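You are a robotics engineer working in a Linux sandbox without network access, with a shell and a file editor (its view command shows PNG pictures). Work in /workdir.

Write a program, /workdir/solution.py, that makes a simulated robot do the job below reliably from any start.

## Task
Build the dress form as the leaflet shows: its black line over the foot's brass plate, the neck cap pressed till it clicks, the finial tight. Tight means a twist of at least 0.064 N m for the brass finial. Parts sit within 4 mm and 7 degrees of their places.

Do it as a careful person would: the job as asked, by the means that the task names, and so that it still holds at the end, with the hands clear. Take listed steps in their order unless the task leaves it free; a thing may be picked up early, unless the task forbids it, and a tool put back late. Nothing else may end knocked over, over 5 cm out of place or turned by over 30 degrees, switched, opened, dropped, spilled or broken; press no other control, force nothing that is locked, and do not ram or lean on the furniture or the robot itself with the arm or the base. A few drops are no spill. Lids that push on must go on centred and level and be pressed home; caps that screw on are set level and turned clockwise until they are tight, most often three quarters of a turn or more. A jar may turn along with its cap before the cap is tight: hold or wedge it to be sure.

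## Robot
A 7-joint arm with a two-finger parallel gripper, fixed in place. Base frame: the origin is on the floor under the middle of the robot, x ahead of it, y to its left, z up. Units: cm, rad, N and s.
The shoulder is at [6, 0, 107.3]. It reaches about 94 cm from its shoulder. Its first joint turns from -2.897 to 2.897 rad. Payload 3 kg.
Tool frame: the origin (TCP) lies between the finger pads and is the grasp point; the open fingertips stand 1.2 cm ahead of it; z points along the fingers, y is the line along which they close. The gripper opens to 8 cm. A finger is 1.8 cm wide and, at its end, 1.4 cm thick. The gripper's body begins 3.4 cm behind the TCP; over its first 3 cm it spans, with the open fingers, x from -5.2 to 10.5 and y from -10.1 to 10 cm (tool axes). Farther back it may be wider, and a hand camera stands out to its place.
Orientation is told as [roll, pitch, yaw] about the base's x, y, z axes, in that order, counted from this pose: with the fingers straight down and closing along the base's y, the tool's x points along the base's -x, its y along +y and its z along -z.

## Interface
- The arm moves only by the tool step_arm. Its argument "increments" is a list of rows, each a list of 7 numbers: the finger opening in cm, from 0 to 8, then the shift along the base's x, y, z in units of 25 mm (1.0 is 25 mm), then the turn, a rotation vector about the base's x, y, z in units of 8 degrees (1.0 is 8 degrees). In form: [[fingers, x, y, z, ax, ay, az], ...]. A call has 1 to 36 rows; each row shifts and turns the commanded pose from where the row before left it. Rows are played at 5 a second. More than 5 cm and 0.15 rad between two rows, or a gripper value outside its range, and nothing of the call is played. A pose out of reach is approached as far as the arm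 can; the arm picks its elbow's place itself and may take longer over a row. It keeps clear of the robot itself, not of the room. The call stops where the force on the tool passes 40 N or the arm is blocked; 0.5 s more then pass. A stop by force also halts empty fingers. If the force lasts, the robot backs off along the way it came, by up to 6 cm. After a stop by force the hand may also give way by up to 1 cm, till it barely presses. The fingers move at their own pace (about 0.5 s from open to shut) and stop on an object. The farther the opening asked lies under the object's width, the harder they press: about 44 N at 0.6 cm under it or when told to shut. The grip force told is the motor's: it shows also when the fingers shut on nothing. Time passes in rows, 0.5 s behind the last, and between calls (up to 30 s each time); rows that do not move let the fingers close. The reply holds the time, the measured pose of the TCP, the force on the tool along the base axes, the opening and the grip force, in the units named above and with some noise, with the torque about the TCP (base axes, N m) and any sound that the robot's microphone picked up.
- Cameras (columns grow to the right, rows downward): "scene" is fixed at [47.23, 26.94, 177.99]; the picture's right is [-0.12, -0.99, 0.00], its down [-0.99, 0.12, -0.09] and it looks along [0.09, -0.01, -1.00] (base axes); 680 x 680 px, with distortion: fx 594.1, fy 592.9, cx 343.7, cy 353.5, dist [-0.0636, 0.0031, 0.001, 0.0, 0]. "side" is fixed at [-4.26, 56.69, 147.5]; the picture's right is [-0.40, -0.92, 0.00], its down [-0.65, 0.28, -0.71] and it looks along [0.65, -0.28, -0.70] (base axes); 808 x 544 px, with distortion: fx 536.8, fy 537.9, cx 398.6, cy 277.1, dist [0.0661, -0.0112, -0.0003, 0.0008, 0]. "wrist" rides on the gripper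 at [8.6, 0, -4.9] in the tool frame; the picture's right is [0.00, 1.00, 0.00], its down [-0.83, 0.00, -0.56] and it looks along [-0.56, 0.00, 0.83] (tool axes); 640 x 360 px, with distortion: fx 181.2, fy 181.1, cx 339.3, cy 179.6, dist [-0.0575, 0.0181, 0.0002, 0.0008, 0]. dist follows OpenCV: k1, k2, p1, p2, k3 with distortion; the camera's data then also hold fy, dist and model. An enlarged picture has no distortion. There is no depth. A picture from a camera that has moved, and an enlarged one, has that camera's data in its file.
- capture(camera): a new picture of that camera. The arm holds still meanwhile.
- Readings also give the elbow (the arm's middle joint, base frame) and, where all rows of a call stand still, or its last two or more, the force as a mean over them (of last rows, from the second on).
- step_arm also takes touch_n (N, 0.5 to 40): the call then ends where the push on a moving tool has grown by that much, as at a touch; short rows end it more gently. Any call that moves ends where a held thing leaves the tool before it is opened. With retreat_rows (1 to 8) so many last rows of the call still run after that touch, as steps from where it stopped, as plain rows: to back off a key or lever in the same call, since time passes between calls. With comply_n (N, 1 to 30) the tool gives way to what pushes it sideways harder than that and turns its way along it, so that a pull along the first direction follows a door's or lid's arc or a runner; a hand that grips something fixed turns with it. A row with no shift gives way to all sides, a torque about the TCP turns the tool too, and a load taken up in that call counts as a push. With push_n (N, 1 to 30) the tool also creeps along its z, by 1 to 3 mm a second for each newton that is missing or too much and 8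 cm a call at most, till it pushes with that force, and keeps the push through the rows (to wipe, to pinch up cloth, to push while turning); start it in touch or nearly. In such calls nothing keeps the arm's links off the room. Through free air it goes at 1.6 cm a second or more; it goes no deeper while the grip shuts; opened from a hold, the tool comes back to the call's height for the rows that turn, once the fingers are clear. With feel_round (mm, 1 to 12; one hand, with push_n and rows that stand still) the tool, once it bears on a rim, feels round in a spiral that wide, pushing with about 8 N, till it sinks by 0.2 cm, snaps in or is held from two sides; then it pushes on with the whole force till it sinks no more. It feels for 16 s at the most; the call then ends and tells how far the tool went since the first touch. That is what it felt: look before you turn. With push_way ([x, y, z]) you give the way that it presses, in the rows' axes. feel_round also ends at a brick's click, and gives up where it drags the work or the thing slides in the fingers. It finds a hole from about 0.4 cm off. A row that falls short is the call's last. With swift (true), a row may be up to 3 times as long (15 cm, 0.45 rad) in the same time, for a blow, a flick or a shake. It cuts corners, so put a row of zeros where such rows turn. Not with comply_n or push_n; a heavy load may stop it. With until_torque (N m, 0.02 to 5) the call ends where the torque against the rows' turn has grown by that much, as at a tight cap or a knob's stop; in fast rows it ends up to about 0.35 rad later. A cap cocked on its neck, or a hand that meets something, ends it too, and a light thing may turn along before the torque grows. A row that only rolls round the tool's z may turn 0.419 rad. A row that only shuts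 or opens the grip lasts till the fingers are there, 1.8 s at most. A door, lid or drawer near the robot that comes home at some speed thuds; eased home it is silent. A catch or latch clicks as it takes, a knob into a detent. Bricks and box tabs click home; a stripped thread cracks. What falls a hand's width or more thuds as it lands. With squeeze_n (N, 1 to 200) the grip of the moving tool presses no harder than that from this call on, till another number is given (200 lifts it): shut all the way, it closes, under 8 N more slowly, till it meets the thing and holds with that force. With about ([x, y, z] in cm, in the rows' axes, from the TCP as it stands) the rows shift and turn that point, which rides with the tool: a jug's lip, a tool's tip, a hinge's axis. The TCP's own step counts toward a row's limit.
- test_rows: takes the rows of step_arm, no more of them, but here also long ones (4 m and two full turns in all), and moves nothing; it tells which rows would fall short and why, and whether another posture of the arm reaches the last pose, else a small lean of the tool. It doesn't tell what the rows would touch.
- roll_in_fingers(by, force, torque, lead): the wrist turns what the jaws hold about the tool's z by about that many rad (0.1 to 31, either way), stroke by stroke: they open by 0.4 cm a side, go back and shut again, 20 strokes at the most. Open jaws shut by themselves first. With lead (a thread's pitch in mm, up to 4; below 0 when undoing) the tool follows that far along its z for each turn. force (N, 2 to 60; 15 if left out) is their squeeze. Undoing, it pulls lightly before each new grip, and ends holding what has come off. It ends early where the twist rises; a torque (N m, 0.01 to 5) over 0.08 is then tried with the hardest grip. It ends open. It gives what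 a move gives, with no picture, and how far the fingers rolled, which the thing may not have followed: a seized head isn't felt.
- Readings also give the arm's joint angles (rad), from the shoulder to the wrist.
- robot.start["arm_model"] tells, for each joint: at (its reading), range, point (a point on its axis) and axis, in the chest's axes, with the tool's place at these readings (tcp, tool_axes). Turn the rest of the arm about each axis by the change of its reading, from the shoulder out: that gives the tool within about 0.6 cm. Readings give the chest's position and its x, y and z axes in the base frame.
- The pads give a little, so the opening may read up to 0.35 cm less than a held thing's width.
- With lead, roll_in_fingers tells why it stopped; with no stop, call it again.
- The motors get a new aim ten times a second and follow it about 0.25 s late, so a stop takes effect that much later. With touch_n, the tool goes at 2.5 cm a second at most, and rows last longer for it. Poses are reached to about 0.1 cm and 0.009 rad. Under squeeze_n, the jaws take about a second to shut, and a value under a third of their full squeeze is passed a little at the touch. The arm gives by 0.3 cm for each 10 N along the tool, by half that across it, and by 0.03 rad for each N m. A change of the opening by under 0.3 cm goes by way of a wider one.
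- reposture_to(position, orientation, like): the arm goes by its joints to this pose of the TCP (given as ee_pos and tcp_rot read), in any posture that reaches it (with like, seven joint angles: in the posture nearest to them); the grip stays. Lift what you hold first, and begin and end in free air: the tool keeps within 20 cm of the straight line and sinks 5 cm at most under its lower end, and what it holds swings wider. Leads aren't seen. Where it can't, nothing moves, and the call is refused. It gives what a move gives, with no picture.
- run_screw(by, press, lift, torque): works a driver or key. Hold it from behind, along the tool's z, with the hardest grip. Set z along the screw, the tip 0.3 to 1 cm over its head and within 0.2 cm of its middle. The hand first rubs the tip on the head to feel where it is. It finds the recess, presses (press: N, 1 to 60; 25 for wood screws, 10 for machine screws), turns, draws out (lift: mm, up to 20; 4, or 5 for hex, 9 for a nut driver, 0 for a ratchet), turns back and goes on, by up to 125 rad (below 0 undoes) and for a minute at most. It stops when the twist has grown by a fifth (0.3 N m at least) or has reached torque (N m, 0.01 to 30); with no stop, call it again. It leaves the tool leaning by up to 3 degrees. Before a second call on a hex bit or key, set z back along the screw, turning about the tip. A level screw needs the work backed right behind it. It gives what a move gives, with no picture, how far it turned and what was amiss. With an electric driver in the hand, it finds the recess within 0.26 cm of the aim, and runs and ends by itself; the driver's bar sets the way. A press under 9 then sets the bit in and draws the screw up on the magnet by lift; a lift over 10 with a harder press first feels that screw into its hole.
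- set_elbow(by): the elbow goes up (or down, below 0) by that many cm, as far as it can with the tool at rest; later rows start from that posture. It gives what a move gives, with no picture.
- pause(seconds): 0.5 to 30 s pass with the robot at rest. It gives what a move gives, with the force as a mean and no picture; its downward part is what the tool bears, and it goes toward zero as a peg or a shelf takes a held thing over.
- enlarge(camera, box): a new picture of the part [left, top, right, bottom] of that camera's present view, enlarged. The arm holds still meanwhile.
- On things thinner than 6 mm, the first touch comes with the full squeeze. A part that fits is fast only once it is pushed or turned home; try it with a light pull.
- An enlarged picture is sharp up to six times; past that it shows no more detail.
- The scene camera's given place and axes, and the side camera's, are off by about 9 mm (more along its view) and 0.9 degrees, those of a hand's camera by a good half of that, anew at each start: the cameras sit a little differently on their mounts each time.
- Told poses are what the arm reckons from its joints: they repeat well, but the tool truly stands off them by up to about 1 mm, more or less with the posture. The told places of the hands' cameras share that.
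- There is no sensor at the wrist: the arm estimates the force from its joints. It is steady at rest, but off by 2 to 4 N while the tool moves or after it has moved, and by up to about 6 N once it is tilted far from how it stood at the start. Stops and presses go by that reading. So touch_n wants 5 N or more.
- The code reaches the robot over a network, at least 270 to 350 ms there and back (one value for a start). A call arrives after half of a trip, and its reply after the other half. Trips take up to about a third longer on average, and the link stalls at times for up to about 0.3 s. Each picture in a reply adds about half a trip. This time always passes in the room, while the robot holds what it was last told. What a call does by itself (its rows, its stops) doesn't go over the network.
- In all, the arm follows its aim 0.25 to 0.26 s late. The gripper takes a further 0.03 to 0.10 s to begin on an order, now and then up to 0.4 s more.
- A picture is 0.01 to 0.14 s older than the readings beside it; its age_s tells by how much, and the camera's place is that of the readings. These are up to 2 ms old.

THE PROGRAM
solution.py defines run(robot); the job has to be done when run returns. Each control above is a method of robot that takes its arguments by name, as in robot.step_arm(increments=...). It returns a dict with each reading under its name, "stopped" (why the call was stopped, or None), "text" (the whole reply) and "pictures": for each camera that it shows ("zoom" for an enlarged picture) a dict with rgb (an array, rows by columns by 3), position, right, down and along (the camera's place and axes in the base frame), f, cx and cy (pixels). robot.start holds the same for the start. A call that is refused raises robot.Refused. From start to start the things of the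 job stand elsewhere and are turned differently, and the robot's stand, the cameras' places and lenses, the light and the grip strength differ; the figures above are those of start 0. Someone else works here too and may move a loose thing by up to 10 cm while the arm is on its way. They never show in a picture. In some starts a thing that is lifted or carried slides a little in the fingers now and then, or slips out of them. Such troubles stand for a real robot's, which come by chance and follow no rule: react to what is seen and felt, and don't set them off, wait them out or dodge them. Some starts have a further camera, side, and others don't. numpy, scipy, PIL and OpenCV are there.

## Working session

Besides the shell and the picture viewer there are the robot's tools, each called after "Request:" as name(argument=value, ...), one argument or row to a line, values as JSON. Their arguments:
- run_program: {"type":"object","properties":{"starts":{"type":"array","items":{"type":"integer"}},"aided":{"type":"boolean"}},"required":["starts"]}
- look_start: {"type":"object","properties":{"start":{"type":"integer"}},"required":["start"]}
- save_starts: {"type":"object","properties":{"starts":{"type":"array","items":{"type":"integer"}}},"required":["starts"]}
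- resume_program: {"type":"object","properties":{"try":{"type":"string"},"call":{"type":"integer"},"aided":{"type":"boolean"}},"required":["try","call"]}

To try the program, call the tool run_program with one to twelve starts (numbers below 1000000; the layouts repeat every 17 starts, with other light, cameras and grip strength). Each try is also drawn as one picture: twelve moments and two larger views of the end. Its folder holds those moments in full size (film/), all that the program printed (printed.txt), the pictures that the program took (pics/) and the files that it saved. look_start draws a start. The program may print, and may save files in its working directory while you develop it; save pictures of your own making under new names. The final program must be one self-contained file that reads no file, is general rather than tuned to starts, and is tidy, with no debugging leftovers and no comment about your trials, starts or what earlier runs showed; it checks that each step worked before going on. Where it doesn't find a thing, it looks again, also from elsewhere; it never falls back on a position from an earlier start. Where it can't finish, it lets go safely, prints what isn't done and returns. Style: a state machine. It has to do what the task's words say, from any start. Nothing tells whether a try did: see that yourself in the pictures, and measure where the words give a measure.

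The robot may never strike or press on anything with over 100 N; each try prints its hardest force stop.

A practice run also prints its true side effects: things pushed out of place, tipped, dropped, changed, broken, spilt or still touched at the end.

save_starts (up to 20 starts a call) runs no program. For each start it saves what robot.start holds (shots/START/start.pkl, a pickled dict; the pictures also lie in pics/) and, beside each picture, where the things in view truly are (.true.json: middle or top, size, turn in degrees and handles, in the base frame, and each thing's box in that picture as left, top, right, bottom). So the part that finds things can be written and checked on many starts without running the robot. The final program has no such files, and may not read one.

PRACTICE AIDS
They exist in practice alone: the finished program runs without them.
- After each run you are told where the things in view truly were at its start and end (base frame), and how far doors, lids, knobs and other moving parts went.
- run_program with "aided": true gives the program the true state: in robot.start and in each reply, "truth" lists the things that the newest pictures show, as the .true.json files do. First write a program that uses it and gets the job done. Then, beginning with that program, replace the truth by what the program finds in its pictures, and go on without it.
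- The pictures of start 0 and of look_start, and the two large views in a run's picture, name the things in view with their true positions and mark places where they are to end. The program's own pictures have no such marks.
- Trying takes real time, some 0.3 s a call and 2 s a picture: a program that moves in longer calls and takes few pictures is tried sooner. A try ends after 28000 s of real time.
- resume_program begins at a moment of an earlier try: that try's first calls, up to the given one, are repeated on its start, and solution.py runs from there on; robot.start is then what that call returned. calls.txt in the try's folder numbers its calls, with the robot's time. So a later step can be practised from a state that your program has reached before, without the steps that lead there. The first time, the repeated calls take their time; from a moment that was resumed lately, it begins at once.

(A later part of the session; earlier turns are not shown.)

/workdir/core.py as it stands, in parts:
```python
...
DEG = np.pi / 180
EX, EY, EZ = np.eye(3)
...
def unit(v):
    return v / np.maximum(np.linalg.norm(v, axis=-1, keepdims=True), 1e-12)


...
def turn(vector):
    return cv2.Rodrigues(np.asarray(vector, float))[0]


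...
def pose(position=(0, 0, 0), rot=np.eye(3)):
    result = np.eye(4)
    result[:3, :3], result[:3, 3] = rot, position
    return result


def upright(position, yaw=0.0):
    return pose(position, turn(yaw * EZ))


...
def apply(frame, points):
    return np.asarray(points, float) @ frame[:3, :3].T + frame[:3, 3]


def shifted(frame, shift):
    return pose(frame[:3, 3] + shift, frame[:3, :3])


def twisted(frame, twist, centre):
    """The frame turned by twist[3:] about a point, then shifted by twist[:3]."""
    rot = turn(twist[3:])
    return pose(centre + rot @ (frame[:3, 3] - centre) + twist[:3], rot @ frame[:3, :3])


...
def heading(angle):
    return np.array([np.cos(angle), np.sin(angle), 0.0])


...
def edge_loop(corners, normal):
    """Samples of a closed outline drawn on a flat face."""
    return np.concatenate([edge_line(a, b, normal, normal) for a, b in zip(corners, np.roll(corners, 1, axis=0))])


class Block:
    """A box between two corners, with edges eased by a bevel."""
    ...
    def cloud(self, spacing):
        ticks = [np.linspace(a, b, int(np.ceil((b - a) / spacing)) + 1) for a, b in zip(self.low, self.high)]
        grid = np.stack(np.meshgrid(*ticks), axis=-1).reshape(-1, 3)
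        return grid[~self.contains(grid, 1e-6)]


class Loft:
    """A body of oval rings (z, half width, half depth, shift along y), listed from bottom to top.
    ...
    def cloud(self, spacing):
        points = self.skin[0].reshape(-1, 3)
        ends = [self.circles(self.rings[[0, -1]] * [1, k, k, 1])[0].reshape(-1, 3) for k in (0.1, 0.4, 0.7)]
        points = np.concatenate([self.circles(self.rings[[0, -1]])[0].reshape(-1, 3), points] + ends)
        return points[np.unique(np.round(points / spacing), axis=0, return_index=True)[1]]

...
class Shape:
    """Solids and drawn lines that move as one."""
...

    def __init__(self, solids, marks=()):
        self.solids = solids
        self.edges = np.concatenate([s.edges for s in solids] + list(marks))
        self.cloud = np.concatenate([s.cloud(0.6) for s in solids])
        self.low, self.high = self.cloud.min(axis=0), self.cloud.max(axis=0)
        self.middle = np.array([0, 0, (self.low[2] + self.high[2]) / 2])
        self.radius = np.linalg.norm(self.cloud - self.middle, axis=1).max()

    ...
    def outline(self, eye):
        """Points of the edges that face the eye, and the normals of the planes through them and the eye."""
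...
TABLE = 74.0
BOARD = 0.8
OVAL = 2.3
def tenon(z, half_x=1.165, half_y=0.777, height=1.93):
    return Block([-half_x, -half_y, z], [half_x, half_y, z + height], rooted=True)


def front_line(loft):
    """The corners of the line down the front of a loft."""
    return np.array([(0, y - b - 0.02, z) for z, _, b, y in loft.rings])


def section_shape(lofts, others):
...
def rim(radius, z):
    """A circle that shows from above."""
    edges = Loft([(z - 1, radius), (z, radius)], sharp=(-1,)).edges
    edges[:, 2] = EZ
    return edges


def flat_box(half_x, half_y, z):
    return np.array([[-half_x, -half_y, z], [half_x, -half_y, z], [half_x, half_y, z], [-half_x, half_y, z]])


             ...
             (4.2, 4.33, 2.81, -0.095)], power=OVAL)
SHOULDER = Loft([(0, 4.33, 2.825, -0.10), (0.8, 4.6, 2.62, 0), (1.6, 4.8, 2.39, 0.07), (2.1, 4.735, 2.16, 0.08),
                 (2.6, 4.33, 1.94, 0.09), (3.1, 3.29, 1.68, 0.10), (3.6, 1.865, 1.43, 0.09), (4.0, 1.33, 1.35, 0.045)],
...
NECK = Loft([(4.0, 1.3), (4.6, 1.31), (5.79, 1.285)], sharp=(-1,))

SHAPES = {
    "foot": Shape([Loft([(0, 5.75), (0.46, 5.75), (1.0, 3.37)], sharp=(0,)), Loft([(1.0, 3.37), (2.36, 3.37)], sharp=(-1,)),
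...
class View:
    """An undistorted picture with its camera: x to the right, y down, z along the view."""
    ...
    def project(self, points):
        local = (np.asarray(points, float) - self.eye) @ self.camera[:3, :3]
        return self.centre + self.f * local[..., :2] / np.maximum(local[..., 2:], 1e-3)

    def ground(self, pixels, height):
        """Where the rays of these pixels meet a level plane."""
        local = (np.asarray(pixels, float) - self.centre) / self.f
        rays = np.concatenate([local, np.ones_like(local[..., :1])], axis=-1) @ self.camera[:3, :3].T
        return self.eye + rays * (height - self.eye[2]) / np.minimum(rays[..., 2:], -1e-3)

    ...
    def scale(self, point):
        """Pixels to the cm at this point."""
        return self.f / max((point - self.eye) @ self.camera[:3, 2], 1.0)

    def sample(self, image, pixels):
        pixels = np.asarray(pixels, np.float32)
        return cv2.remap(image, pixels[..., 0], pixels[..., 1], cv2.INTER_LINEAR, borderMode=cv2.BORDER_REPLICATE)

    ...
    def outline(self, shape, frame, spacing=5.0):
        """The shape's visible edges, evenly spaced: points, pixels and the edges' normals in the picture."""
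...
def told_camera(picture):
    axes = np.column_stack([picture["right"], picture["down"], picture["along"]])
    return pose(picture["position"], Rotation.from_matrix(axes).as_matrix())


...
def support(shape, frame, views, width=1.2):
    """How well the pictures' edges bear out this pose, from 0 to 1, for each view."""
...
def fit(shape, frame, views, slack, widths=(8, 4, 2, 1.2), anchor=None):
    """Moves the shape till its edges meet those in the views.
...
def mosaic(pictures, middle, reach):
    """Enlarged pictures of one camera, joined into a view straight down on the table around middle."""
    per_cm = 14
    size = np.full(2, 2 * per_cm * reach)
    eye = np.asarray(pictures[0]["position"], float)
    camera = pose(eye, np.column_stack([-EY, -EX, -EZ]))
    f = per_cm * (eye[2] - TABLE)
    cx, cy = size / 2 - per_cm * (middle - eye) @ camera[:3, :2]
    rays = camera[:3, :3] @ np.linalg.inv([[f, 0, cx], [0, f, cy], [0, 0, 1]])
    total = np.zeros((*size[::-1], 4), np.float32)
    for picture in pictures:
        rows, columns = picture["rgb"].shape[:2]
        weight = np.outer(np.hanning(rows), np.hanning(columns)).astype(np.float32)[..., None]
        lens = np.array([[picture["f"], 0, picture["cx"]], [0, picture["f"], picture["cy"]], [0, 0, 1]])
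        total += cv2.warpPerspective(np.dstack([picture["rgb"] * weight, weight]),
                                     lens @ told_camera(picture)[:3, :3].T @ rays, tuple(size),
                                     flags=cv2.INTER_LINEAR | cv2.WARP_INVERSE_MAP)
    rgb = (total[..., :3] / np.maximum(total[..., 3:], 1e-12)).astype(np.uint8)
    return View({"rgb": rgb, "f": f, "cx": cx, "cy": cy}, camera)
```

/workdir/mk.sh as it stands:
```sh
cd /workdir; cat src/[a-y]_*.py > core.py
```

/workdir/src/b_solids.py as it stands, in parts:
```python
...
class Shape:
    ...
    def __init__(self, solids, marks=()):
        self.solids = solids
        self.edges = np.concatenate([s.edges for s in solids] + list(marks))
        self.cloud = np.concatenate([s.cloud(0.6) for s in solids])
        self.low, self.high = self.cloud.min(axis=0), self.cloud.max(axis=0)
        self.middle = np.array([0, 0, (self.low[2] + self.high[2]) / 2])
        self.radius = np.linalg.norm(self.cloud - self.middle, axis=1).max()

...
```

View /workdir/v/m.png

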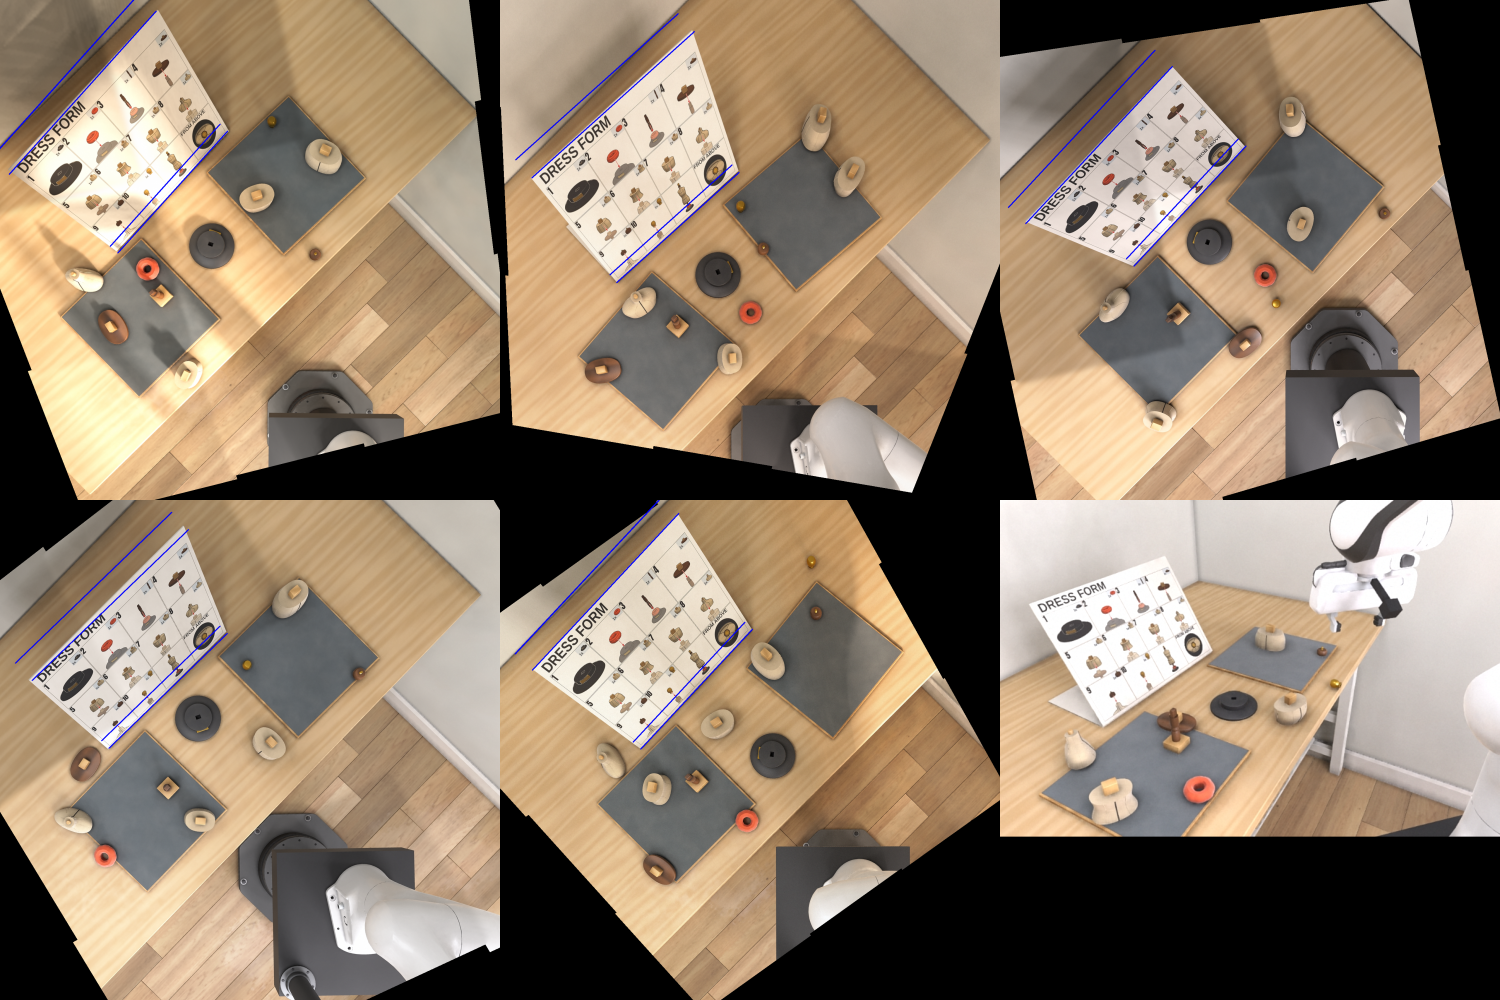

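```bash
cd /workdir; python3 - <<'E'
s=open('src/c_parts.py').read()
i=s.index('SHAPES = {')
s=s[:i]+'''WHITE, SLATE, IRON = (0.25, -0.2, -0.42), (-0.42, -0.3, -0.56), (-0.64, -0.22, -0.47)
RED, WALNUT, LINEN, BRASS = (-0.25, 0.77, 0.41), (-0.45, 0.14, 0.02), (0.08, -0.1, -0.155), (-0.5, 0.13, 0.98)


class Thing:
    """A kind of thing on the table.

    colour is told against the table's; turns is how often the shape repeats in a full turn, 0 if it is round;
    radii bound its outline from above; seat is its height over the foot's underside in the finished form.
    """

    def __init__(self, name, shape, colour, turns, radii, seat=0.0):
        self.name, self.shape, self.colour = name, shape, np.float32(colour)
        self.turns, self.radii, self.seat = turns, radii, seat
        self.line = np.concatenate([front_line(s) for s in shape.solids if s.skin is not None]) if colour is LINEN else None

    def yaws(self, step):
        return np.arange(0, 2 * np.pi / self.turns - 1e-6, step) if self.turns else np.zeros(1)

    def resting(self, rot, spot, height):
        """The pose with this orientation whose middle is over the spot and whose lowest point is at that height."""
        low = ((self.shape.cloud - self.shape.middle) @ rot[2]).min()
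        return pose(np.array([spot[0], spot[1], height - low]) - rot @ self.shape.middle, rot)

    def lying(self):
        """The orientations, other than upright, in which the thing can rest."""
        count = np.arange(600) + 0.5
        ups = np.array([np.sin(b) * heading(a) + np.cos(b) * EZ for a, b in zip(2.39996 * count, np.arccos(1 - count / 300))])
        if not self.turns:
            ups = np.array([np.sin(b) * EX + np.cos(b) * EZ for b in np.linspace(0, np.pi, 61)])
        heights = -(ups @ (self.shape.cloud - self.shape.cloud.mean(axis=0)).T).min(axis=1)
        lowest = np.where(ups @ ups.T > np.cos(20 * DEG), heights, np.inf).min(axis=1)
        ups = ups[(heights <= lowest) & (ups[:, 2] < 0.85)]
        return [turn(unit(np.cross(up, EZ) + 1e-9 * EY) * np.arccos(up[2])) for up in ups]


FOOT = Thing("foot", Shape(
    [Loft([(0, 5.75), (0.46, 5.75), (1.0, 3.37)], sharp=(0,)), Loft([(1.0, 3.37), (2.36, 3.37)], sharp=(-1,)),
     Block([-1.5, -3.55, 1.45], [1.5, -2.9, 2.21])], [edge_loop(flat_box(0.61, 0.457, 2.36), EZ)]), IRON, 1, (5.6, 6.0))
CUSHION = Thing("pin cushion", Shape(
    [Loft([(0, 2.35), (0.34, 2.71), (0.95, 2.88), (1.48, 2.71), (1.83, 2.23)], sharp=(), bore=1.38)],
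    [rim(1.02, 1.44), rim(1.38, 1.83)]), RED, 0, (2.6, 3.1), 2.4)
POST = Thing("post", Shape(
    [Block([-0.576, -0.4, 0], [0.576, 0.4, 1.6]), tenon(7.8, 0.576, 0.4, 1.57),
     Loft([(1.6, 0.88), (3.77, 0.88), (4.2, 0.63), (4.7, 0.83), (5.2, 0.63), (5.63, 0.88), (7.8, 0.88)])]),
    WALNUT, 2, (0.7, 1.3), 0.8)
PLATE = Thing("oval plate", Shape(
    [Loft([(0, 4.42, 2.92), (0.15, 4.57, 3.08), (0.82, 4.57, 3.08), (0.97, 4.42, 2.92)], sharp=(), power=OVAL),
     tenon(0.97)]), WALNUT, 2, (2.9, 4.8), 8.6)
HIP = Thing("hip section", section_shape([HIP_BODY], [tenon(4.79)]), LINEN, 1, (2.9, 5.0), 9.55)
WAIST = Thing("waist section", section_shape([WAIST_BODY], [tenon(4.6)]), LINEN, 1, (2.4, 4.4), 14.33)
BUST = Thing("bust section", section_shape([BUST_BODY], [tenon(4.2)]), LINEN, 1, (2.7, 4.8), 18.93)
SHOULDER = Thing("shoulder section", section_shape(
    [SHOULDER_BODY, NECK], [Loft([(5.79, 0.49), (6.39, 0.49), (6.575, 0.38)], sharp=(0,))]), LINEN, 1, (2.5, 5.0), 23.12)
CAP = Thing("neck cap", Shape(
    [Loft([(0, 1.385), (0.57, 1.44), (1.06, 1.44), (1.41, 1.2)]), Loft([(1.41, 0.29), (2.12, 0.29), (2.3, 0.19)], sharp=(0,))]),
    WALNUT, 0, (1.1, 1.6), 28.9)
FINIAL = Thing("finial", Shape(
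    [Loft([(0, 0.77), (0.1, 0.775), (0.5, 0.575), (0.72, 0.85), (1.21, 1.09), (1.98, 1.135), (2.58, 0.79)])]),
    BRASS, 0, (0.9, 1.4), 30.3)
PARTS = [CUSHION, POST, PLATE, HIP, WAIST, BUST, SHOULDER, CAP, FINIAL]

BOARD = Thing("board", Shape([Block([-14.5, -14.5, 0], [14.5, 14.5, BOARD_TOP])]), SLATE, 4, (14, 16))
HOLDER = Shape([Block([-2, -2, -0.1], [2, 2, 1.6])])
LEAFLET = Thing("leaflet", Shape([Block([-21, -0.2, -15.2], [21, 0.2, 15.2])]), WHITE, 1, (8, 22))
LEAFLET_LEAN = turn(-29.5 * DEG * EX)
'''
for n in('HIP','WAIST','BUST','SHOULDER'): s=s.replace('\n%s = Loft('%n,'\n%s_BODY = Loft('%n)
s=s.replace('BOARD = 0.8','BOARD_TOP = 0.8')
open('src/c_parts.py','w').write(s)
s=open('src/b_solids.py').read()
s=s.replace('''    def __init__(self, solids, marks=()):''','''    def __init__(self, solids, marks=(), spacing=0.6):''').replace("s.cloud(0.6)","s.cloud(spacing)")
open('src/b_solids.py','w').write(s)
E
cat > src/e_find.py <<'E'
# ---------------------------------------------------------------- finding things

def edge_field(view, middle, half, zoom):
    """The edges in a square of the picture, resized: complex numbers of their strength and doubled direction."""
    shrunk = cv2.GaussianBlur(view.tones, (0, 0), 0.4 / zoom) if zoom < 0.7 else view.tones
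    matrix = np.hstack([zoom * np.eye(2), (half - zoom * middle)[:, None]])
    tones = cv2.warpAffine(shrunk, matrix, (2 * half + 1, 2 * half + 1), borderMode=cv2.BORDER_REPLICATE)
    slopes = (cv2.Sobel(tones, cv2.CV_32F, 1, 0) + 1j * cv2.Sobel(tones, cv2.CV_32F, 0, 1)) / 8
    doubled = (slopes ** 2).sum(axis=-1)
    size, angle = np.sqrt(np.abs(doubled)), np.angle(doubled) / 2
    rows, columns = np.indices(size.shape, np.float32)
    beside = [cv2.remap(size, columns + k * np.cos(angle), rows + k * np.sin(angle), cv2.INTER_LINEAR) for k in (-1, 1, -3, 3)]
    sharp = np.maximum(size - np.minimum(*beside[2:]), 0) * (size >= np.maximum(*beside[:2]))
    field = doubled / (size ** 2 + 1e-12) * sharp ** 2 / (sharp ** 2 + View.FAINT ** 2)
    return cv2.GaussianBlur(np.dstack([field.real, field.imag]).astype(np.float32), (0, 0), 1.3) * 3.2


def slide(shape, frames, view, reach):
    """Shifts each pose level, by up to reach, to where its outline best meets the picture's edges.

    Gives the scores and the shifted poses, the best first.
    """
    middles = [apply(frame, shape.middle) for frame in frames]
    centre = np.mean(middles, axis=0)
    zoom = min((20 + 4 * shape.radius) / (shape.radius * view.scale(centre)), 1.0)
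    steps = int(reach * view.scale(centre) * zoom) + 1
    half = int(1.5 * shape.radius * view.scale(centre) * zoom) + steps + 4
    field = edge_field(view, view.project(centre), half, zoom)
    windows = np.lib.stride_tricks.sliding_window_view(field, (2 * steps + 1,) * 2, (0, 1))
    result = []
    for frame, middle in zip(frames, middles):
        _, pixels, across = view.outline(shape, frame, 3 / zoom)
        at = np.clip(np.round((pixels - view.project(centre)) * zoom).astype(int) + half - steps, 0, len(windows) - 1)
        doubled = np.float32([across[:, 0] ** 2 - across[:, 1] ** 2, 2 * across[:, 0] * across[:, 1]]).T
        scores = np.tensordot(doubled, windows[at[:, 1], at[:, 0]], 2) / (len(at) + 10)
        row, column = np.unravel_index(scores.argmax(), scores.shape)
        place = view.ground(view.project(middle) + (np.array([column, row]) - steps) / zoom, middle[2])
        result.append((scores.max(), shifted(frame, place - middle)))
    return sorted(result, key=lambda item: -item[0])


def leanings(thing, frame):
    """The pose leant to all sides, as on the edge of a board."""
    middle = apply(frame, thing.shape.middle)
    angles = (11 * DEG,) if thing.shape.radius > 2 else (14 * DEG, 28 * DEG)
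    return [twisted(frame, np.r_[0, 0, 0, angle * heading(way)], middle) for angle in angles for way in np.arange(8) * np.pi / 4]


def settle_on(thing, frames, view, reach, slack):
    """The best fit that grows from these guesses, with its support."""
    best = [frame for _, frame in slide(thing.shape, frames, view, reach)[:3]]
    leant = slide(thing.shape, [lean for frame in best[:2] for lean in leanings(thing, frame)], view, 0.8)
    width = min(0.25 * view.scale(best[0][:3, 3]), 8)
    fits = [fit(thing.shape, frame, [view], slack, (width, width / 2, 1.2, 1.2)) for frame in best + [f for _, f in leant[:3]]]
    return max(((support(thing.shape, frame, [view])[0], frame) for frame in fits), key=lambda item: item[0])


class Overview:
    """Enlarged pictures of one camera, joined into a view straight down on the table around middle."""
    PER_CM, COARSE = 14, 0.5

    def __init__(self, pictures, middle, reach, camera):
        size, eye = 2 * self.PER_CM * reach, camera[:3, 3]
        down = pose(eye, np.column_stack([-EY, -EX, -EZ]))
        f = self.PER_CM * (eye[2] - TABLE)
        cx, cy = size / 2 - self.PER_CM * (middle - eye) @ down[:3, :2]
        rays = camera[:3, :3].T @ down[:3, :3] @ np.linalg.inv([[f, 0, cx], [0, f, cy], [0, 0, 1]])
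        total = np.zeros((size, size, 4), np.float32)
        for picture in pictures:
            rows, columns = picture["rgb"].shape[:2]
            weight = np.outer(np.hanning(rows), np.hanning(columns)).astype(np.float32)[..., None]
            lens = np.array([[picture["f"], 0, picture["cx"]], [0, picture["f"], picture["cy"]], [0, 0, 1]])
            total += cv2.warpPerspective(np.dstack([picture["rgb"] * weight, weight]), lens @ rays, (size, size),
                                         flags=cv2.INTER_LINEAR | cv2.WARP_INVERSE_MAP)
        rgb = (total[..., :3] / np.maximum(total[..., 3:], 1e-12)).astype(np.uint8)
        self.view = View({"rgb": rgb, "f": f, "cx": cx, "cy": cy}, down)
        half = int(size * self.COARSE / 2)
        self.field = edge_field(self.view, np.full(2, size / 2), half, self.COARSE)
        tones = cv2.resize(self.view.tones, self.field.shape[:2], interpolation=cv2.INTER_AREA)
        inner = tones[half // 3:-half // 3:4, half // 3:-half // 3:4].reshape(-1, 3)
        self.table = np.median(inner[(inner[:, 2] > 0.25) & (inner[:, 1] < 0.5)], axis=0)
        self.tones = tones - self.table

    def likeness(self, thing, tones):
        spread = np.float32([0.3, 0.06, 0.08]) + 0.15 * np.abs(thing.colour)
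        return np.exp(-0.5 * (((tones - thing.colour) / spread) ** 2).sum(axis=-1))

    def tint(self, thing, frame):
        """How well the colour where the thing would be matches the thing's."""
        points = apply(frame, thing.shape.middle + 0.8 * (thing.shape.cloud - thing.shape.middle))
        tones = self.view.sample(self.view.tones, self.view.project(points)[None])[0]
        return self.likeness(thing, np.median(tones, axis=0) - self.table)

    def spots(self, thing, count):
        """The places with most of the thing's colour within a closed outline of its size."""
        per_cm = self.PER_CM * self.COARSE
        inner, outer = np.array(thing.radii) * per_cm
        offsets = np.arange(-int(outer) - 1, int(outer) + 2)
        around = offsets + 1j * offsets[:, None]
        ring = np.exp(2j * np.angle(around)) * ((np.abs(around) >= inner) & (np.abs(around) <= outer))
        closed = cv2.filter2D(self.field[..., 0], -1, ring.real) + cv2.filter2D(self.field[..., 1], -1, ring.imag)
        coloured = cv2.blur(self.likeness(thing, self.tones), (int(1.6 * inner) | 1,) * 2)
        score = coloured * (np.maximum(closed / (np.pi * (inner + outer)), 0) + 0.05)
        if thing is LEAFLET:
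            score = coloured * cv2.blur(np.linalg.norm(self.field, axis=-1), (int(2 * inner) | 1,) * 2)
        result = []
        for _ in range(count):
            peak = cv2.minMaxLoc(score)[3]
            cv2.circle(score, peak, int(inner + 1.5 * per_cm), 0, -1)
            result.append(np.array(peak) / self.COARSE)
        return result

    def match(self, thing, pixel, orientations):
        """The best pose of the thing near this pixel among these orientations, turned every way, with a score."""
        frames = []
        for rot in orientations:
            level = thing.resting(rot, (0, 0), TABLE + BOARD_TOP / 2)
            spot = self.view.ground(pixel, apply(level, thing.shape.middle)[2])
            yaws = thing.yaws(15 * DEG) if rot[2, 2] > 0.99 else np.arange(24) * 15 * DEG
            frames += [upright([spot[0], spot[1], 0], yaw) @ level for yaw in yaws]
        score, frame = settle_on(thing, frames, self.view, 2.5, [0.5, 0.5, 0.5, 0.1, 0.1, 0.2])
        return score * self.tint(thing, frame) ** 0.15, frame
E
sh mk.sh; cat > data.py <<'E'
import pickle,glob,json,os,numpy as np
from core import *
TH=dict(foot=FOOT,cushion=CUSHION,post=POST,plate=PLATE,hip=HIP,waist=WAIST,bust=BUST,shoulder=SHOULDER,cap=CAP,finial=FINIAL)
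NAMES={'dress form foot':'foot','pin cushion':'cushion','turned post':'post','oval plate':'plate','hip section':'hip','waist section':'waist','bust section':'bust','shoulder section':'shoulder','neck cap':'cap','brass finial':'finial','dress form leaflet':'leaflet'}
RUNS={int(p.split('start')[1]):p for p in glob.glob('/workdir/runs/01[01]_start*')}
def shots(s): return pickle.load(open(RUNS[s]+'/shots.pkl','rb'))
def layouts():
    L={k:{'boards':{}} for k in range(17)}
    for f in glob.glob('/workdir/shots/*/pics/*.true.json'):
        k=int(f.split('/')[3])%17; T=json.load(open(f)); T=T if isinstance(T,list) else T['things']
        for t in T:
            if t['name'] in NAMES: L[k][NAMES[t['name']]]=t
            elif 'board' in t['name']: L[k]['boards'][tuple(t['centre'])]=t
    return L
def overview(s):
    S=shots(s); c=S[4]['pic']; P=np.array(c['position']);a=np.array(c['along']); hit=P+a*(74-P[2])/a[2]
    return Overview([x['pic'] for x in S[5:]],hit,64,told_camera(c))
def true_frame(n,t):
    T=upright([*t['centre'][:2],t['centre'][2]-t['size'][2]/2],t['yaw']*DEG)
    return T@upright([0,{'bust':0.42,'hip':-0.2}.get(n,0),0])
E
cat > t8.py <<'E'
from data import *
import time
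out=pickle.load(open('top_truth.pkl','rb'))
for n,t in TH.items(): print(n,[np.round(r[2],2).tolist() for r in t.lying()])
for s in range(102,119):
    t0=time.time(); o=overview(s); line=[]
    for n,t in TH.items():
        px=o.view.project(apply(out[s][n][0],t.shape.middle)); d=np.array([np.linalg.norm(p-px)/14 for p in o.spots(t,25)])
        k=np.flatnonzero(d<2.5); line.append('%s %s'%(n[:4],'%d(%.1f)'%(k[0],d[k[0]]) if len(k) else 'X'))
    print(s,' '.join(line),round(time.time()-t0,1))
E
python3 t8.py
```

```text
foot [[0.06, -0.0, -1.0]]
cushion [[-0.0, 0.0, -1.0]]
post [[0.78, 0.62, 0.02], [0.69, -0.73, 0.02], [-0.02, 1.0, 0.01], [-0.66, -0.75, 0.01], [0.99, 0.1, 0.01], [-0.8, 0.59, 0.0], [0.19, -0.98, -0.0], [0.52, 0.85, -0.0], [-0.96, -0.28, -0.01], [0.9, -0.45, -0.01], [-0.36, 0.93, -0.01], [-0.37, -0.93, -0.02], [-0.96, 0.28, -0.02]]
plate [[0.03, -0.71, -0.71], [-0.0, 0.64, -0.77], [0.06, -0.0, -1.0]]
hip [[0.06, 0.99, -0.1], [0.03, -0.97, -0.23], [0.03, -0.71, -0.71], [-0.56, -0.03, -0.83], [0.06, -0.0, -1.0]]
waist [[-0.02, 1.0, 0.01], [0.97, 0.24, -0.06], [-0.98, 0.15, -0.09], [0.11, -0.99, -0.11], [-0.65, 0.05, -0.76], [0.63, 0.06, -0.77]]
bust [[0.08, 0.92, 0.38], [0.06, -1.0, 0.07], [0.01, 0.96, -0.29], [0.03, -0.71, -0.71], [-0.0, 0.64, -0.77]]
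shoulder [[0.03, -0.97, -0.23], [0.01, 0.96, -0.29]]
cap [[0.98, 0.0, -0.21], [0.54, 0.0, -0.84]]
finial [[0.98, 0.0, 0.21], [-0.0, 0.0, -1.0]]
102 foot 0(0.2) cush 0(0.1) post 1(1.2) plat 2(0.3) hip 0(0.6) wais 1(0.6) bust 2(1.5) shou X cap 0(0.1) fini 0(0.3) 1.4
103 foot 0(0.4) cush 0(0.1) post 3(1.9) plat 0(0.5) hip 0(0.5) wais 7(0.4) bust 0(1.0) shou 11(2.3) cap 0(0.2) fini 0(0.3) 1.3
104 foot 0(0.4) cush 0(0.0) post 0(0.9) plat 0(0.2) hip 7(1.8) wais 1(0.3) bust 3(0.9) shou 4(2.1) cap 1(0.0) fini 0(0.2) 1.3
105 foot 0(0.3) cush 0(0.1) post 9(1.4) plat 0(1.1) hip 0(1.5) wais 5(1.1) bust 1(1.0) shou 4(2.3) cap 0(0.3) fini 0(0.2) 1.3
106 foot 0(0.3) cush 0(0.1) post 11(1.2) plat 0(0.9) hip 0(1.1) wais 3(0.7) bust 0(1.1) shou 0(1.2) cap 0(0.2) fini 0(0.2) 1.3
107 foot 0(0.2) cush 0(0.0) post 12(1.2) plat 0(0.4) hip 4(1.5) wais 3(0.9) bust 0(0.5) shou 2(2.2) cap 0(0.1) fini 0(0.2) 1.3
108 foot 0(0.4) cush 0(0.1) post 11(2.0) plat 1(1.5) hip 0(0.3) wais 4(2.1) bust 1(1.3) shou X cap 0(0.5) fini 0(0.4) 1.3
109 foot 0(0.2) cush 0(0.1) post 21(0.8) plat 2(0.3) hip 0(0.4) wais 3(1.0) bust 1(1.0) shou 1(1.3) cap 0(0.1) fini 0(0.2) 1.3
110 foot 0(0.1) cush 0(0.1) post 5(0.7) plat 13(1.1) hip 3(1.0) wais 1(0.6) bust 2(1.3) shou 1(1.5) cap 0(0.1) fini 0(0.1) 1.3
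111 foot 0(0.2) cush 0(0.2) post 10(1.3) plat 1(0.5) hip 0(0.8) wais 7(0.8) bust 2(0.1) shou 4(1.9) cap 0(0.3) fini 0(0.2) 1.2
112 foot 0(0.1) cush 0(0.1) post 0(0.2) plat 0(0.2) hip 2(1.6) wais 1(0.9) bust 1(1.4) shou 5(1.3) cap 3(0.2) fini 0(0.2) 1.2
113 foot 0(0.2) cush 0(0.1) post 9(0.8) plat 0(0.4) hip 0(1.3) wais 8(1.5) bust 1(0.3) shou 3(2.0) cap 0(0.0) fini 0(0.1) 1.3
114 foot 0(0.1) cush 0(0.1) post X plat X hip X wais 2(0.5) bust 14(1.4) shou 6(1.7) cap 0(0.2) fini 0(0.3) 1.3
115 foot 0(0.2) cush 0(0.1) post 5(1.0) plat 3(1.5) hip 0(1.4) wais 1(0.6) bust 1(0.4) shou 3(1.9) cap 1(0.6) fini 0(0.5) 1.3
116 foot 0(0.2) cush 0(0.1) post 12(0.3) plat 0(0.5) hip 1(1.3) wais 15(2.1) bust 7(1.6) shou 7(1.4) cap 0(0.1) fini 0(0.2) 1.3
117 foot 0(0.2) cush 0(0.1) post 0(0.6) plat 3(0.2) hip 1(0.7) wais 3(0.4) bust 0(1.0) shou 4(1.8) cap 0(0.1) fini 0(0.2) 1.3
118 foot 0(0.2) cush 0(0.1) post 14(1.2) plat 0(0.2) hip 1(1.3) wais 3(2.3) bust 1(1.2) shou 2(1.3) cap 0(0.1) fini 0(0.3) 1.2
```

```bash
cd /workdir; python3 - <<'E'
import re
s=open('src/e_find.py').read()
i=s.index('    def spots(self'); j=s.index('    def match(self')
s=s[:i]+'''    def spots(self, thing, orientations, count):
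        """The pixels with most of the thing's colour within an outline like its own from straight above."""
        per_cm = self.PER_CM * self.COARSE
        half = int(1.2 * thing.shape.radius * per_cm) + 3
        score = np.zeros(self.field.shape[:2], np.float32)
        for rot in orientations:
            frame = thing.resting(rot, self.view.eye, TABLE)
            _, pixels, across = self.view.outline(thing.shape, frame, 2 / self.COARSE)
            offsets, across = (pixels - self.view.centre) * self.COARSE @ [1, 1j], across @ [1, 1j]
            for spin in np.exp(1j * thing.yaws(rot)):
                kernel = np.zeros((2 * half + 1,) * 2, complex)
                at = np.round(offsets * spin) + half * (1 + 1j)
                np.add.at(kernel, (at.imag.astype(int), at.real.astype(int)), (across * spin) ** 2 / len(at))
                met = cv2.filter2D(self.field[0], -1, kernel.real) + cv2.filter2D(self.field[1], -1, kernel.imag)
                score = np.maximum(score, met)
        score *= np.sqrt(cv2.blur(self.likeness(thing, self.tones), (int(thing.shape.width * per_cm) | 1,) * 2))
        result = []
        for _ in range(count):
            peak = cv2.minMaxLoc(score)[3]
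            cv2.circle(score, peak, int((thing.shape.width / 2 + 1.5) * per_cm), 0, -1)
            result.append(np.array(peak) / self.COARSE)
        return result

'''+s[j:]
s=s.replace('''        self.field = edge_field(self.view, np.full(2, size / 2), half, self.COARSE)
        tones = cv2.resize(self.view.tones, self.field.shape[:2], interpolation=cv2.INTER_AREA)''','''        self.field = cv2.split(edge_field(self.view, np.full(2, size / 2), half, self.COARSE))
        tones = cv2.resize(self.view.tones, self.field[0].shape, interpolation=cv2.INTER_AREA)''')
s=s.replace("np.zeros(self.field.shape[:2], np.float32)","np.zeros_like(self.field[0])")
s=s.replace('''            yaws = thing.yaws(15 * DEG) if rot[2, 2] > 0.99 else np.arange(24) * 15 * DEG
            frames += [upright([spot[0], spot[1], 0], yaw) @ level for yaw in yaws]''','''            frames += [upright([spot[0], spot[1], 0], yaw) @ level for yaw in thing.yaws(rot)]''')
open('src/e_find.py','w').write(s)
s=open('src/c_parts.py').read()
s=s.replace('''    def yaws(self, step):
        return np.arange(0, 2 * np.pi / self.turns - 1e-6, step) if self.turns else np.zeros(1)''','''    def yaws(self, rot):
        """Yaws that cover all the ways in which the thing can look in this orientation."""
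        turns = self.turns if rot[2, 2] > 0.99 else 1
        return np.arange(0, 2 * np.pi / turns - 1e-6, min(1.2 / self.shape.radius, 15 * DEG)) if turns else np.zeros(1)''')
s=s.replace("    radii bound its outline from above; seat is","    seat is").replace("turns, radii, seat=0.0","turns, seat=0.0").replace("self.turns, self.radii, self.seat = turns, radii, seat","self.turns, self.seat = turns, seat")
s=re.sub(r", \(\d+\.?\d*, \d+\.?\d*\)(, [\d.]+)?\)\n",lambda m:(m.group(1) or '')+")\n",s)
s=s.replace('''HOLDER = Shape([Block([-2, -2, -0.1], [2, 2, 1.6])])''','''HOLDER = Shape([Block([-2, -2, -0.1], [2, 2, 1.6])])
POST_IN_HOLDER = Thing("post", Shape(HOLDER.solids + POST.shape.solids), PINE, 2)''').replace("WHITE, SLATE, IRON = ","PINE = (-0.15, 0.03, 0.02)\nWHITE, SLATE, IRON = ")
open('src/c_parts.py','w').write(s)
s=open('src/b_solids.py').read()
s=s.replace("        self.radius = np.linalg.norm","        self.width = (self.high - self.low)[:2].min()\n        self.radius = np.linalg.norm")
open('src/b_solids.py','w').write(s)
E
grep -n "Thing(\|LINEN,\|WALNUT,\|BRASS,\|RED,\|IRON," src/c_parts.py | cut -c1-200 | tail -22; sh mk.sh; cat > t8.py <<'E'
from data import *
import time
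out=pickle.load(open('top_truth.pkl','rb'))
TH['post']=POST_IN_HOLDER
for s in range(102,119):
    t0=time.time(); o=overview(s); line=[]
    for n,t in TH.items():
        px=o.view.project(apply(out[s][n][0],t.shape.middle*(0.2 if n=='post' else 1))); d=np.array([np.linalg.norm(p-px)/14 for p in o.spots(t,[np.eye(3)],25)])
        k=np.flatnonzero(d<2.5); line.append('%s %s'%(n[:4],'%d(%.1f)'%(k[0],d[k[0]]) if len(k) else 'X'))
    print(s,' '.join(line),round(time.time()-t0,1))
E
python3 t8.py
```

```text
51:RED, WALNUT, LINEN, BRASS = (-0.25, 0.77, 0.41), (-0.45, 0.14, 0.02), (0.08, -0.1, -0.155), (-0.5, 0.13, 0.98)
88:FOOT = Thing("foot", Shape(
90:     Block([-1.5, -3.55, 1.45], [1.5, -2.9, 2.21])], [edge_loop(flat_box(0.61, 0.457, 2.36), EZ)]), IRON, 1)
91:CUSHION = Thing("pin cushion", Shape(
93:    [rim(1.02, 1.44), rim(1.38, 1.83)]), RED, 0, 2.4)
94:POST = Thing("post", Shape(
97:    WALNUT, 2, 0.8)
98:PLATE = Thing("oval plate", Shape(
100:     tenon(0.97)]), WALNUT, 2, 8.6)
101:HIP = Thing("hip section", section_shape([HIP_BODY], [tenon(4.79)]), LINEN, 1, 9.55)
102:WAIST = Thing("waist section", section_shape([WAIST_BODY], [tenon(4.6)]), LINEN, 1, 14.33)
103:BUST = Thing("bust section", section_shape([BUST_BODY], [tenon(4.2)]), LINEN, 1, 18.93)
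104:SHOULDER = Thing("shoulder section", section_shape(
105:    [SHOULDER_BODY, NECK], [Loft([(5.79, 0.49), (6.39, 0.49), (6.575, 0.38)], sharp=(0,))]), LINEN, 1, 23.12)
106:CAP = Thing("neck cap", Shape(
108:    WALNUT, 0, 28.9)
109:FINIAL = Thing("finial", Shape(
111:    BRASS, 0, 30.3)
114:BOARD = Thing("board", Shape([Block([-14.5, -14.5, 0], [14.5, 14.5, BOARD_TOP])]), SLATE, 4)
116:POST_IN_HOLDER = Thing("post", Shape(HOLDER.solids + POST.shape.solids), PINE, 2)
117:LEAFLET = Thing("leaflet", Shape([Block([-21, -0.2, -15.2], [21, 0.2, 15.2])]), WHITE, 1)
102 foot 0(0.1) cush X post X plat X hip 0(0.7) wais 0(0.6) bust 0(0.6) shou 6(1.2) cap X fini X 9.1
103 foot 0(0.4) cush X post X plat 0(0.6) hip 0(1.0) wais 0(0.9) bust 0(0.6) shou 3(1.6) cap X fini 0(0.3) 9.0
104 foot 0(0.4) cush X post X plat X hip 3(0.4) wais 0(0.6) bust 0(0.9) shou 0(0.7) cap X fini X 8.9
105 foot 0(0.2) cush X post X plat 0(0.9) hip 1(0.6) wais 0(0.6) bust 0(0.3) shou 2(2.2) cap 0(0.2) fini 0(0.2) 9.0
106 foot 0(0.3) cush X post X plat X hip 0(0.7) wais 0(0.3) bust 1(0.6) shou 1(1.6) cap X fini 0(0.1) 9.0
107 foot 0(0.2) cush X post X plat X hip 2(0.7) wais 0(0.6) bust 0(0.0) shou 1(1.0) cap X fini 0(0.1) 8.9
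108 foot 0(0.2) cush X post X plat X hip 0(0.4) wais 0(0.7) bust 0(0.4) shou 6(2.3) cap X fini X 9.0
109 foot 0(0.0) cush X post X plat X hip 0(0.6) wais 0(0.6) bust 0(0.5) shou 0(1.0) cap X fini X 9.0
110 foot 0(0.0) cush X post X plat X hip 3(1.2) wais 0(0.5) bust 0(0.4) shou 1(0.6) cap X fini X 8.9
111 foot 0(0.2) cush X post X plat X hip 0(0.6) wais 1(0.7) bust 0(0.3) shou 2(1.8) cap X fini X 9.2
112 foot 0(0.0) cush X post X plat 0(0.3) hip 2(0.8) wais 0(0.2) bust 0(0.2) shou 3(0.4) cap 0(0.0) fini 0(0.2) 8.9
113 foot 0(0.2) cush X post X plat 0(0.3) hip 1(0.5) wais 3(2.1) bust 0(0.5) shou 2(0.8) cap X fini 0(0.1) 9.1
114 foot 0(0.1) cush X post X plat X hip 17(0.6) wais 0(0.6) bust 0(0.1) shou 0(0.8) cap X fini X 9.3
115 foot 0(0.0) cush X post X plat X hip 1(0.6) wais 0(0.7) bust 0(0.5) shou 2(1.0) cap X fini X 9.3
116 foot 0(0.1) cush 0(0.1) post 24(0.3) plat 0(0.2) hip 1(0.6) wais 1(0.8) bust 0(0.0) shou 2(1.1) cap 0(0.1) fini 0(0.2) 9.0
117 foot 0(0.1) cush X post X plat X hip 0(0.8) wais 0(0.3) bust 0(0.6) shou 3(1.1) cap X fini X 9.0
118 foot 0(0.2) cush X post 11(0.1) plat 0(0.2) hip 1(0.6) wais 0(0.6) bust 0(0.2) shou 2(1.8) cap X fini 0(0.3) 9.3/workdir/core.py:598: RuntimeWarning: invalid value encountered in sqrt
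  score *= np.sqrt(cv2.blur(self.likeness(thing, self.tones), (int(thing.shape.width * per_cm) | 1,) * 2))
```

```bash
cd /workdir; python3 - <<'E'
s=open('src/e_find.py').read()
s=s.replace("score *= np.sqrt(cv2.blur(self.likeness(thing, self.tones), (int(thing.shape.width * per_cm) | 1,) * 2))","score *= np.sqrt(cv2.blur(self.likeness(thing, self.tones), (int(thing.shape.width * per_cm) | 1,) * 2) + 1e-4)")
open('src/e_find.py','w').write(s)
E
sh mk.sh; python3 t8.py
```

```text
102 foot 0(0.1) cush 0(0.1) post X plat 0(0.4) hip 0(0.7) wais 0(0.6) bust 0(0.6) shou 6(1.2) cap 0(0.1) fini 0(0.3) 9.7
103 foot 0(0.4) cush 0(0.2) post 11(0.3) plat 0(0.6) hip 0(1.0) wais 0(0.9) bust 0(0.6) shou 3(1.6) cap 0(0.1) fini 0(0.3) 9.7
104 foot 0(0.4) cush 0(0.0) post 23(0.3) plat 0(0.2) hip 3(0.4) wais 0(0.6) bust 0(0.9) shou 0(0.7) cap 1(0.0) fini 0(0.3) 9.6
105 foot 0(0.2) cush 0(0.0) post X plat 0(0.9) hip 1(0.6) wais 0(0.6) bust 0(0.3) shou 2(2.2) cap 0(0.2) fini 0(0.2) 9.6
106 foot 0(0.3) cush 0(0.1) post X plat 0(0.1) hip 0(0.7) wais 0(0.3) bust 1(0.6) shou 1(1.6) cap 0(0.2) fini 0(0.1) 9.7
107 foot 0(0.2) cush 0(0.0) post 16(0.1) plat 0(0.2) hip 2(0.7) wais 0(0.6) bust 0(0.0) shou 1(1.0) cap 0(0.1) fini 0(0.1) 9.5
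108 foot 0(0.2) cush 0(0.1) post 19(0.4) plat 0(0.3) hip 0(0.4) wais 0(0.7) bust 0(0.4) shou 6(2.3) cap 0(0.1) fini 0(0.4) 9.7
109 foot 0(0.0) cush 0(0.1) post X plat 0(0.3) hip 0(0.6) wais 0(0.6) bust 0(0.5) shou 0(1.0) cap 0(0.1) fini 0(0.2) 9.7
110 foot 0(0.0) cush 0(0.1) post 2(0.0) plat 0(0.3) hip 3(1.2) wais 0(0.5) bust 0(0.4) shou 1(0.6) cap 0(0.1) fini 0(0.1) 9.7
111 foot 0(0.2) cush 0(0.0) post 20(0.4) plat 0(0.3) hip 0(0.6) wais 1(0.7) bust 0(0.3) shou 2(1.8) cap 0(0.2) fini 0(0.2) 9.6
112 foot 0(0.0) cush 0(0.1) post 0(0.1) plat 0(0.3) hip 2(0.8) wais 0(0.2) bust 0(0.2) shou 3(0.4) cap 0(0.0) fini 0(0.2) 9.6
113 foot 0(0.2) cush 0(0.1) post 16(0.1) plat 0(0.3) hip 1(0.5) wais 3(2.1) bust 0(0.5) shou 2(0.8) cap 0(0.0) fini 0(0.1) 9.6
114 foot 0(0.1) cush 0(0.1) post 0(0.1) plat 4(0.2) hip 17(0.6) wais 0(0.6) bust 0(0.1) shou 0(0.8) cap 0(0.1) fini 0(0.2) 9.7
115 foot 0(0.0) cush 0(0.1) post 5(0.3) plat 0(0.6) hip 1(0.6) wais 0(0.7) bust 0(0.5) shou 2(1.0) cap 0(0.0) fini 0(0.5) 9.7
116 foot 0(0.1) cush 0(0.1) post 24(0.3) plat 0(0.2) hip 1(0.6) wais 1(0.8) bust 0(0.0) shou 2(1.1) cap 0(0.1) fini 0(0.2) 9.7
117 foot 0(0.1) cush 0(0.1) post 11(0.3) plat 0(0.3) hip 0(0.8) wais 0(0.3) bust 0(0.6) shou 3(1.1) cap 0(0.1) fini 0(0.2) 9.8
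118 foot 0(0.2) cush 0(0.1) post 11(0.1) plat 0(0.2) hip 1(0.6) wais 0(0.6) bust 0(0.2) shou 2(1.8) cap 0(0.1) fini 0(0.3) 9.5
```

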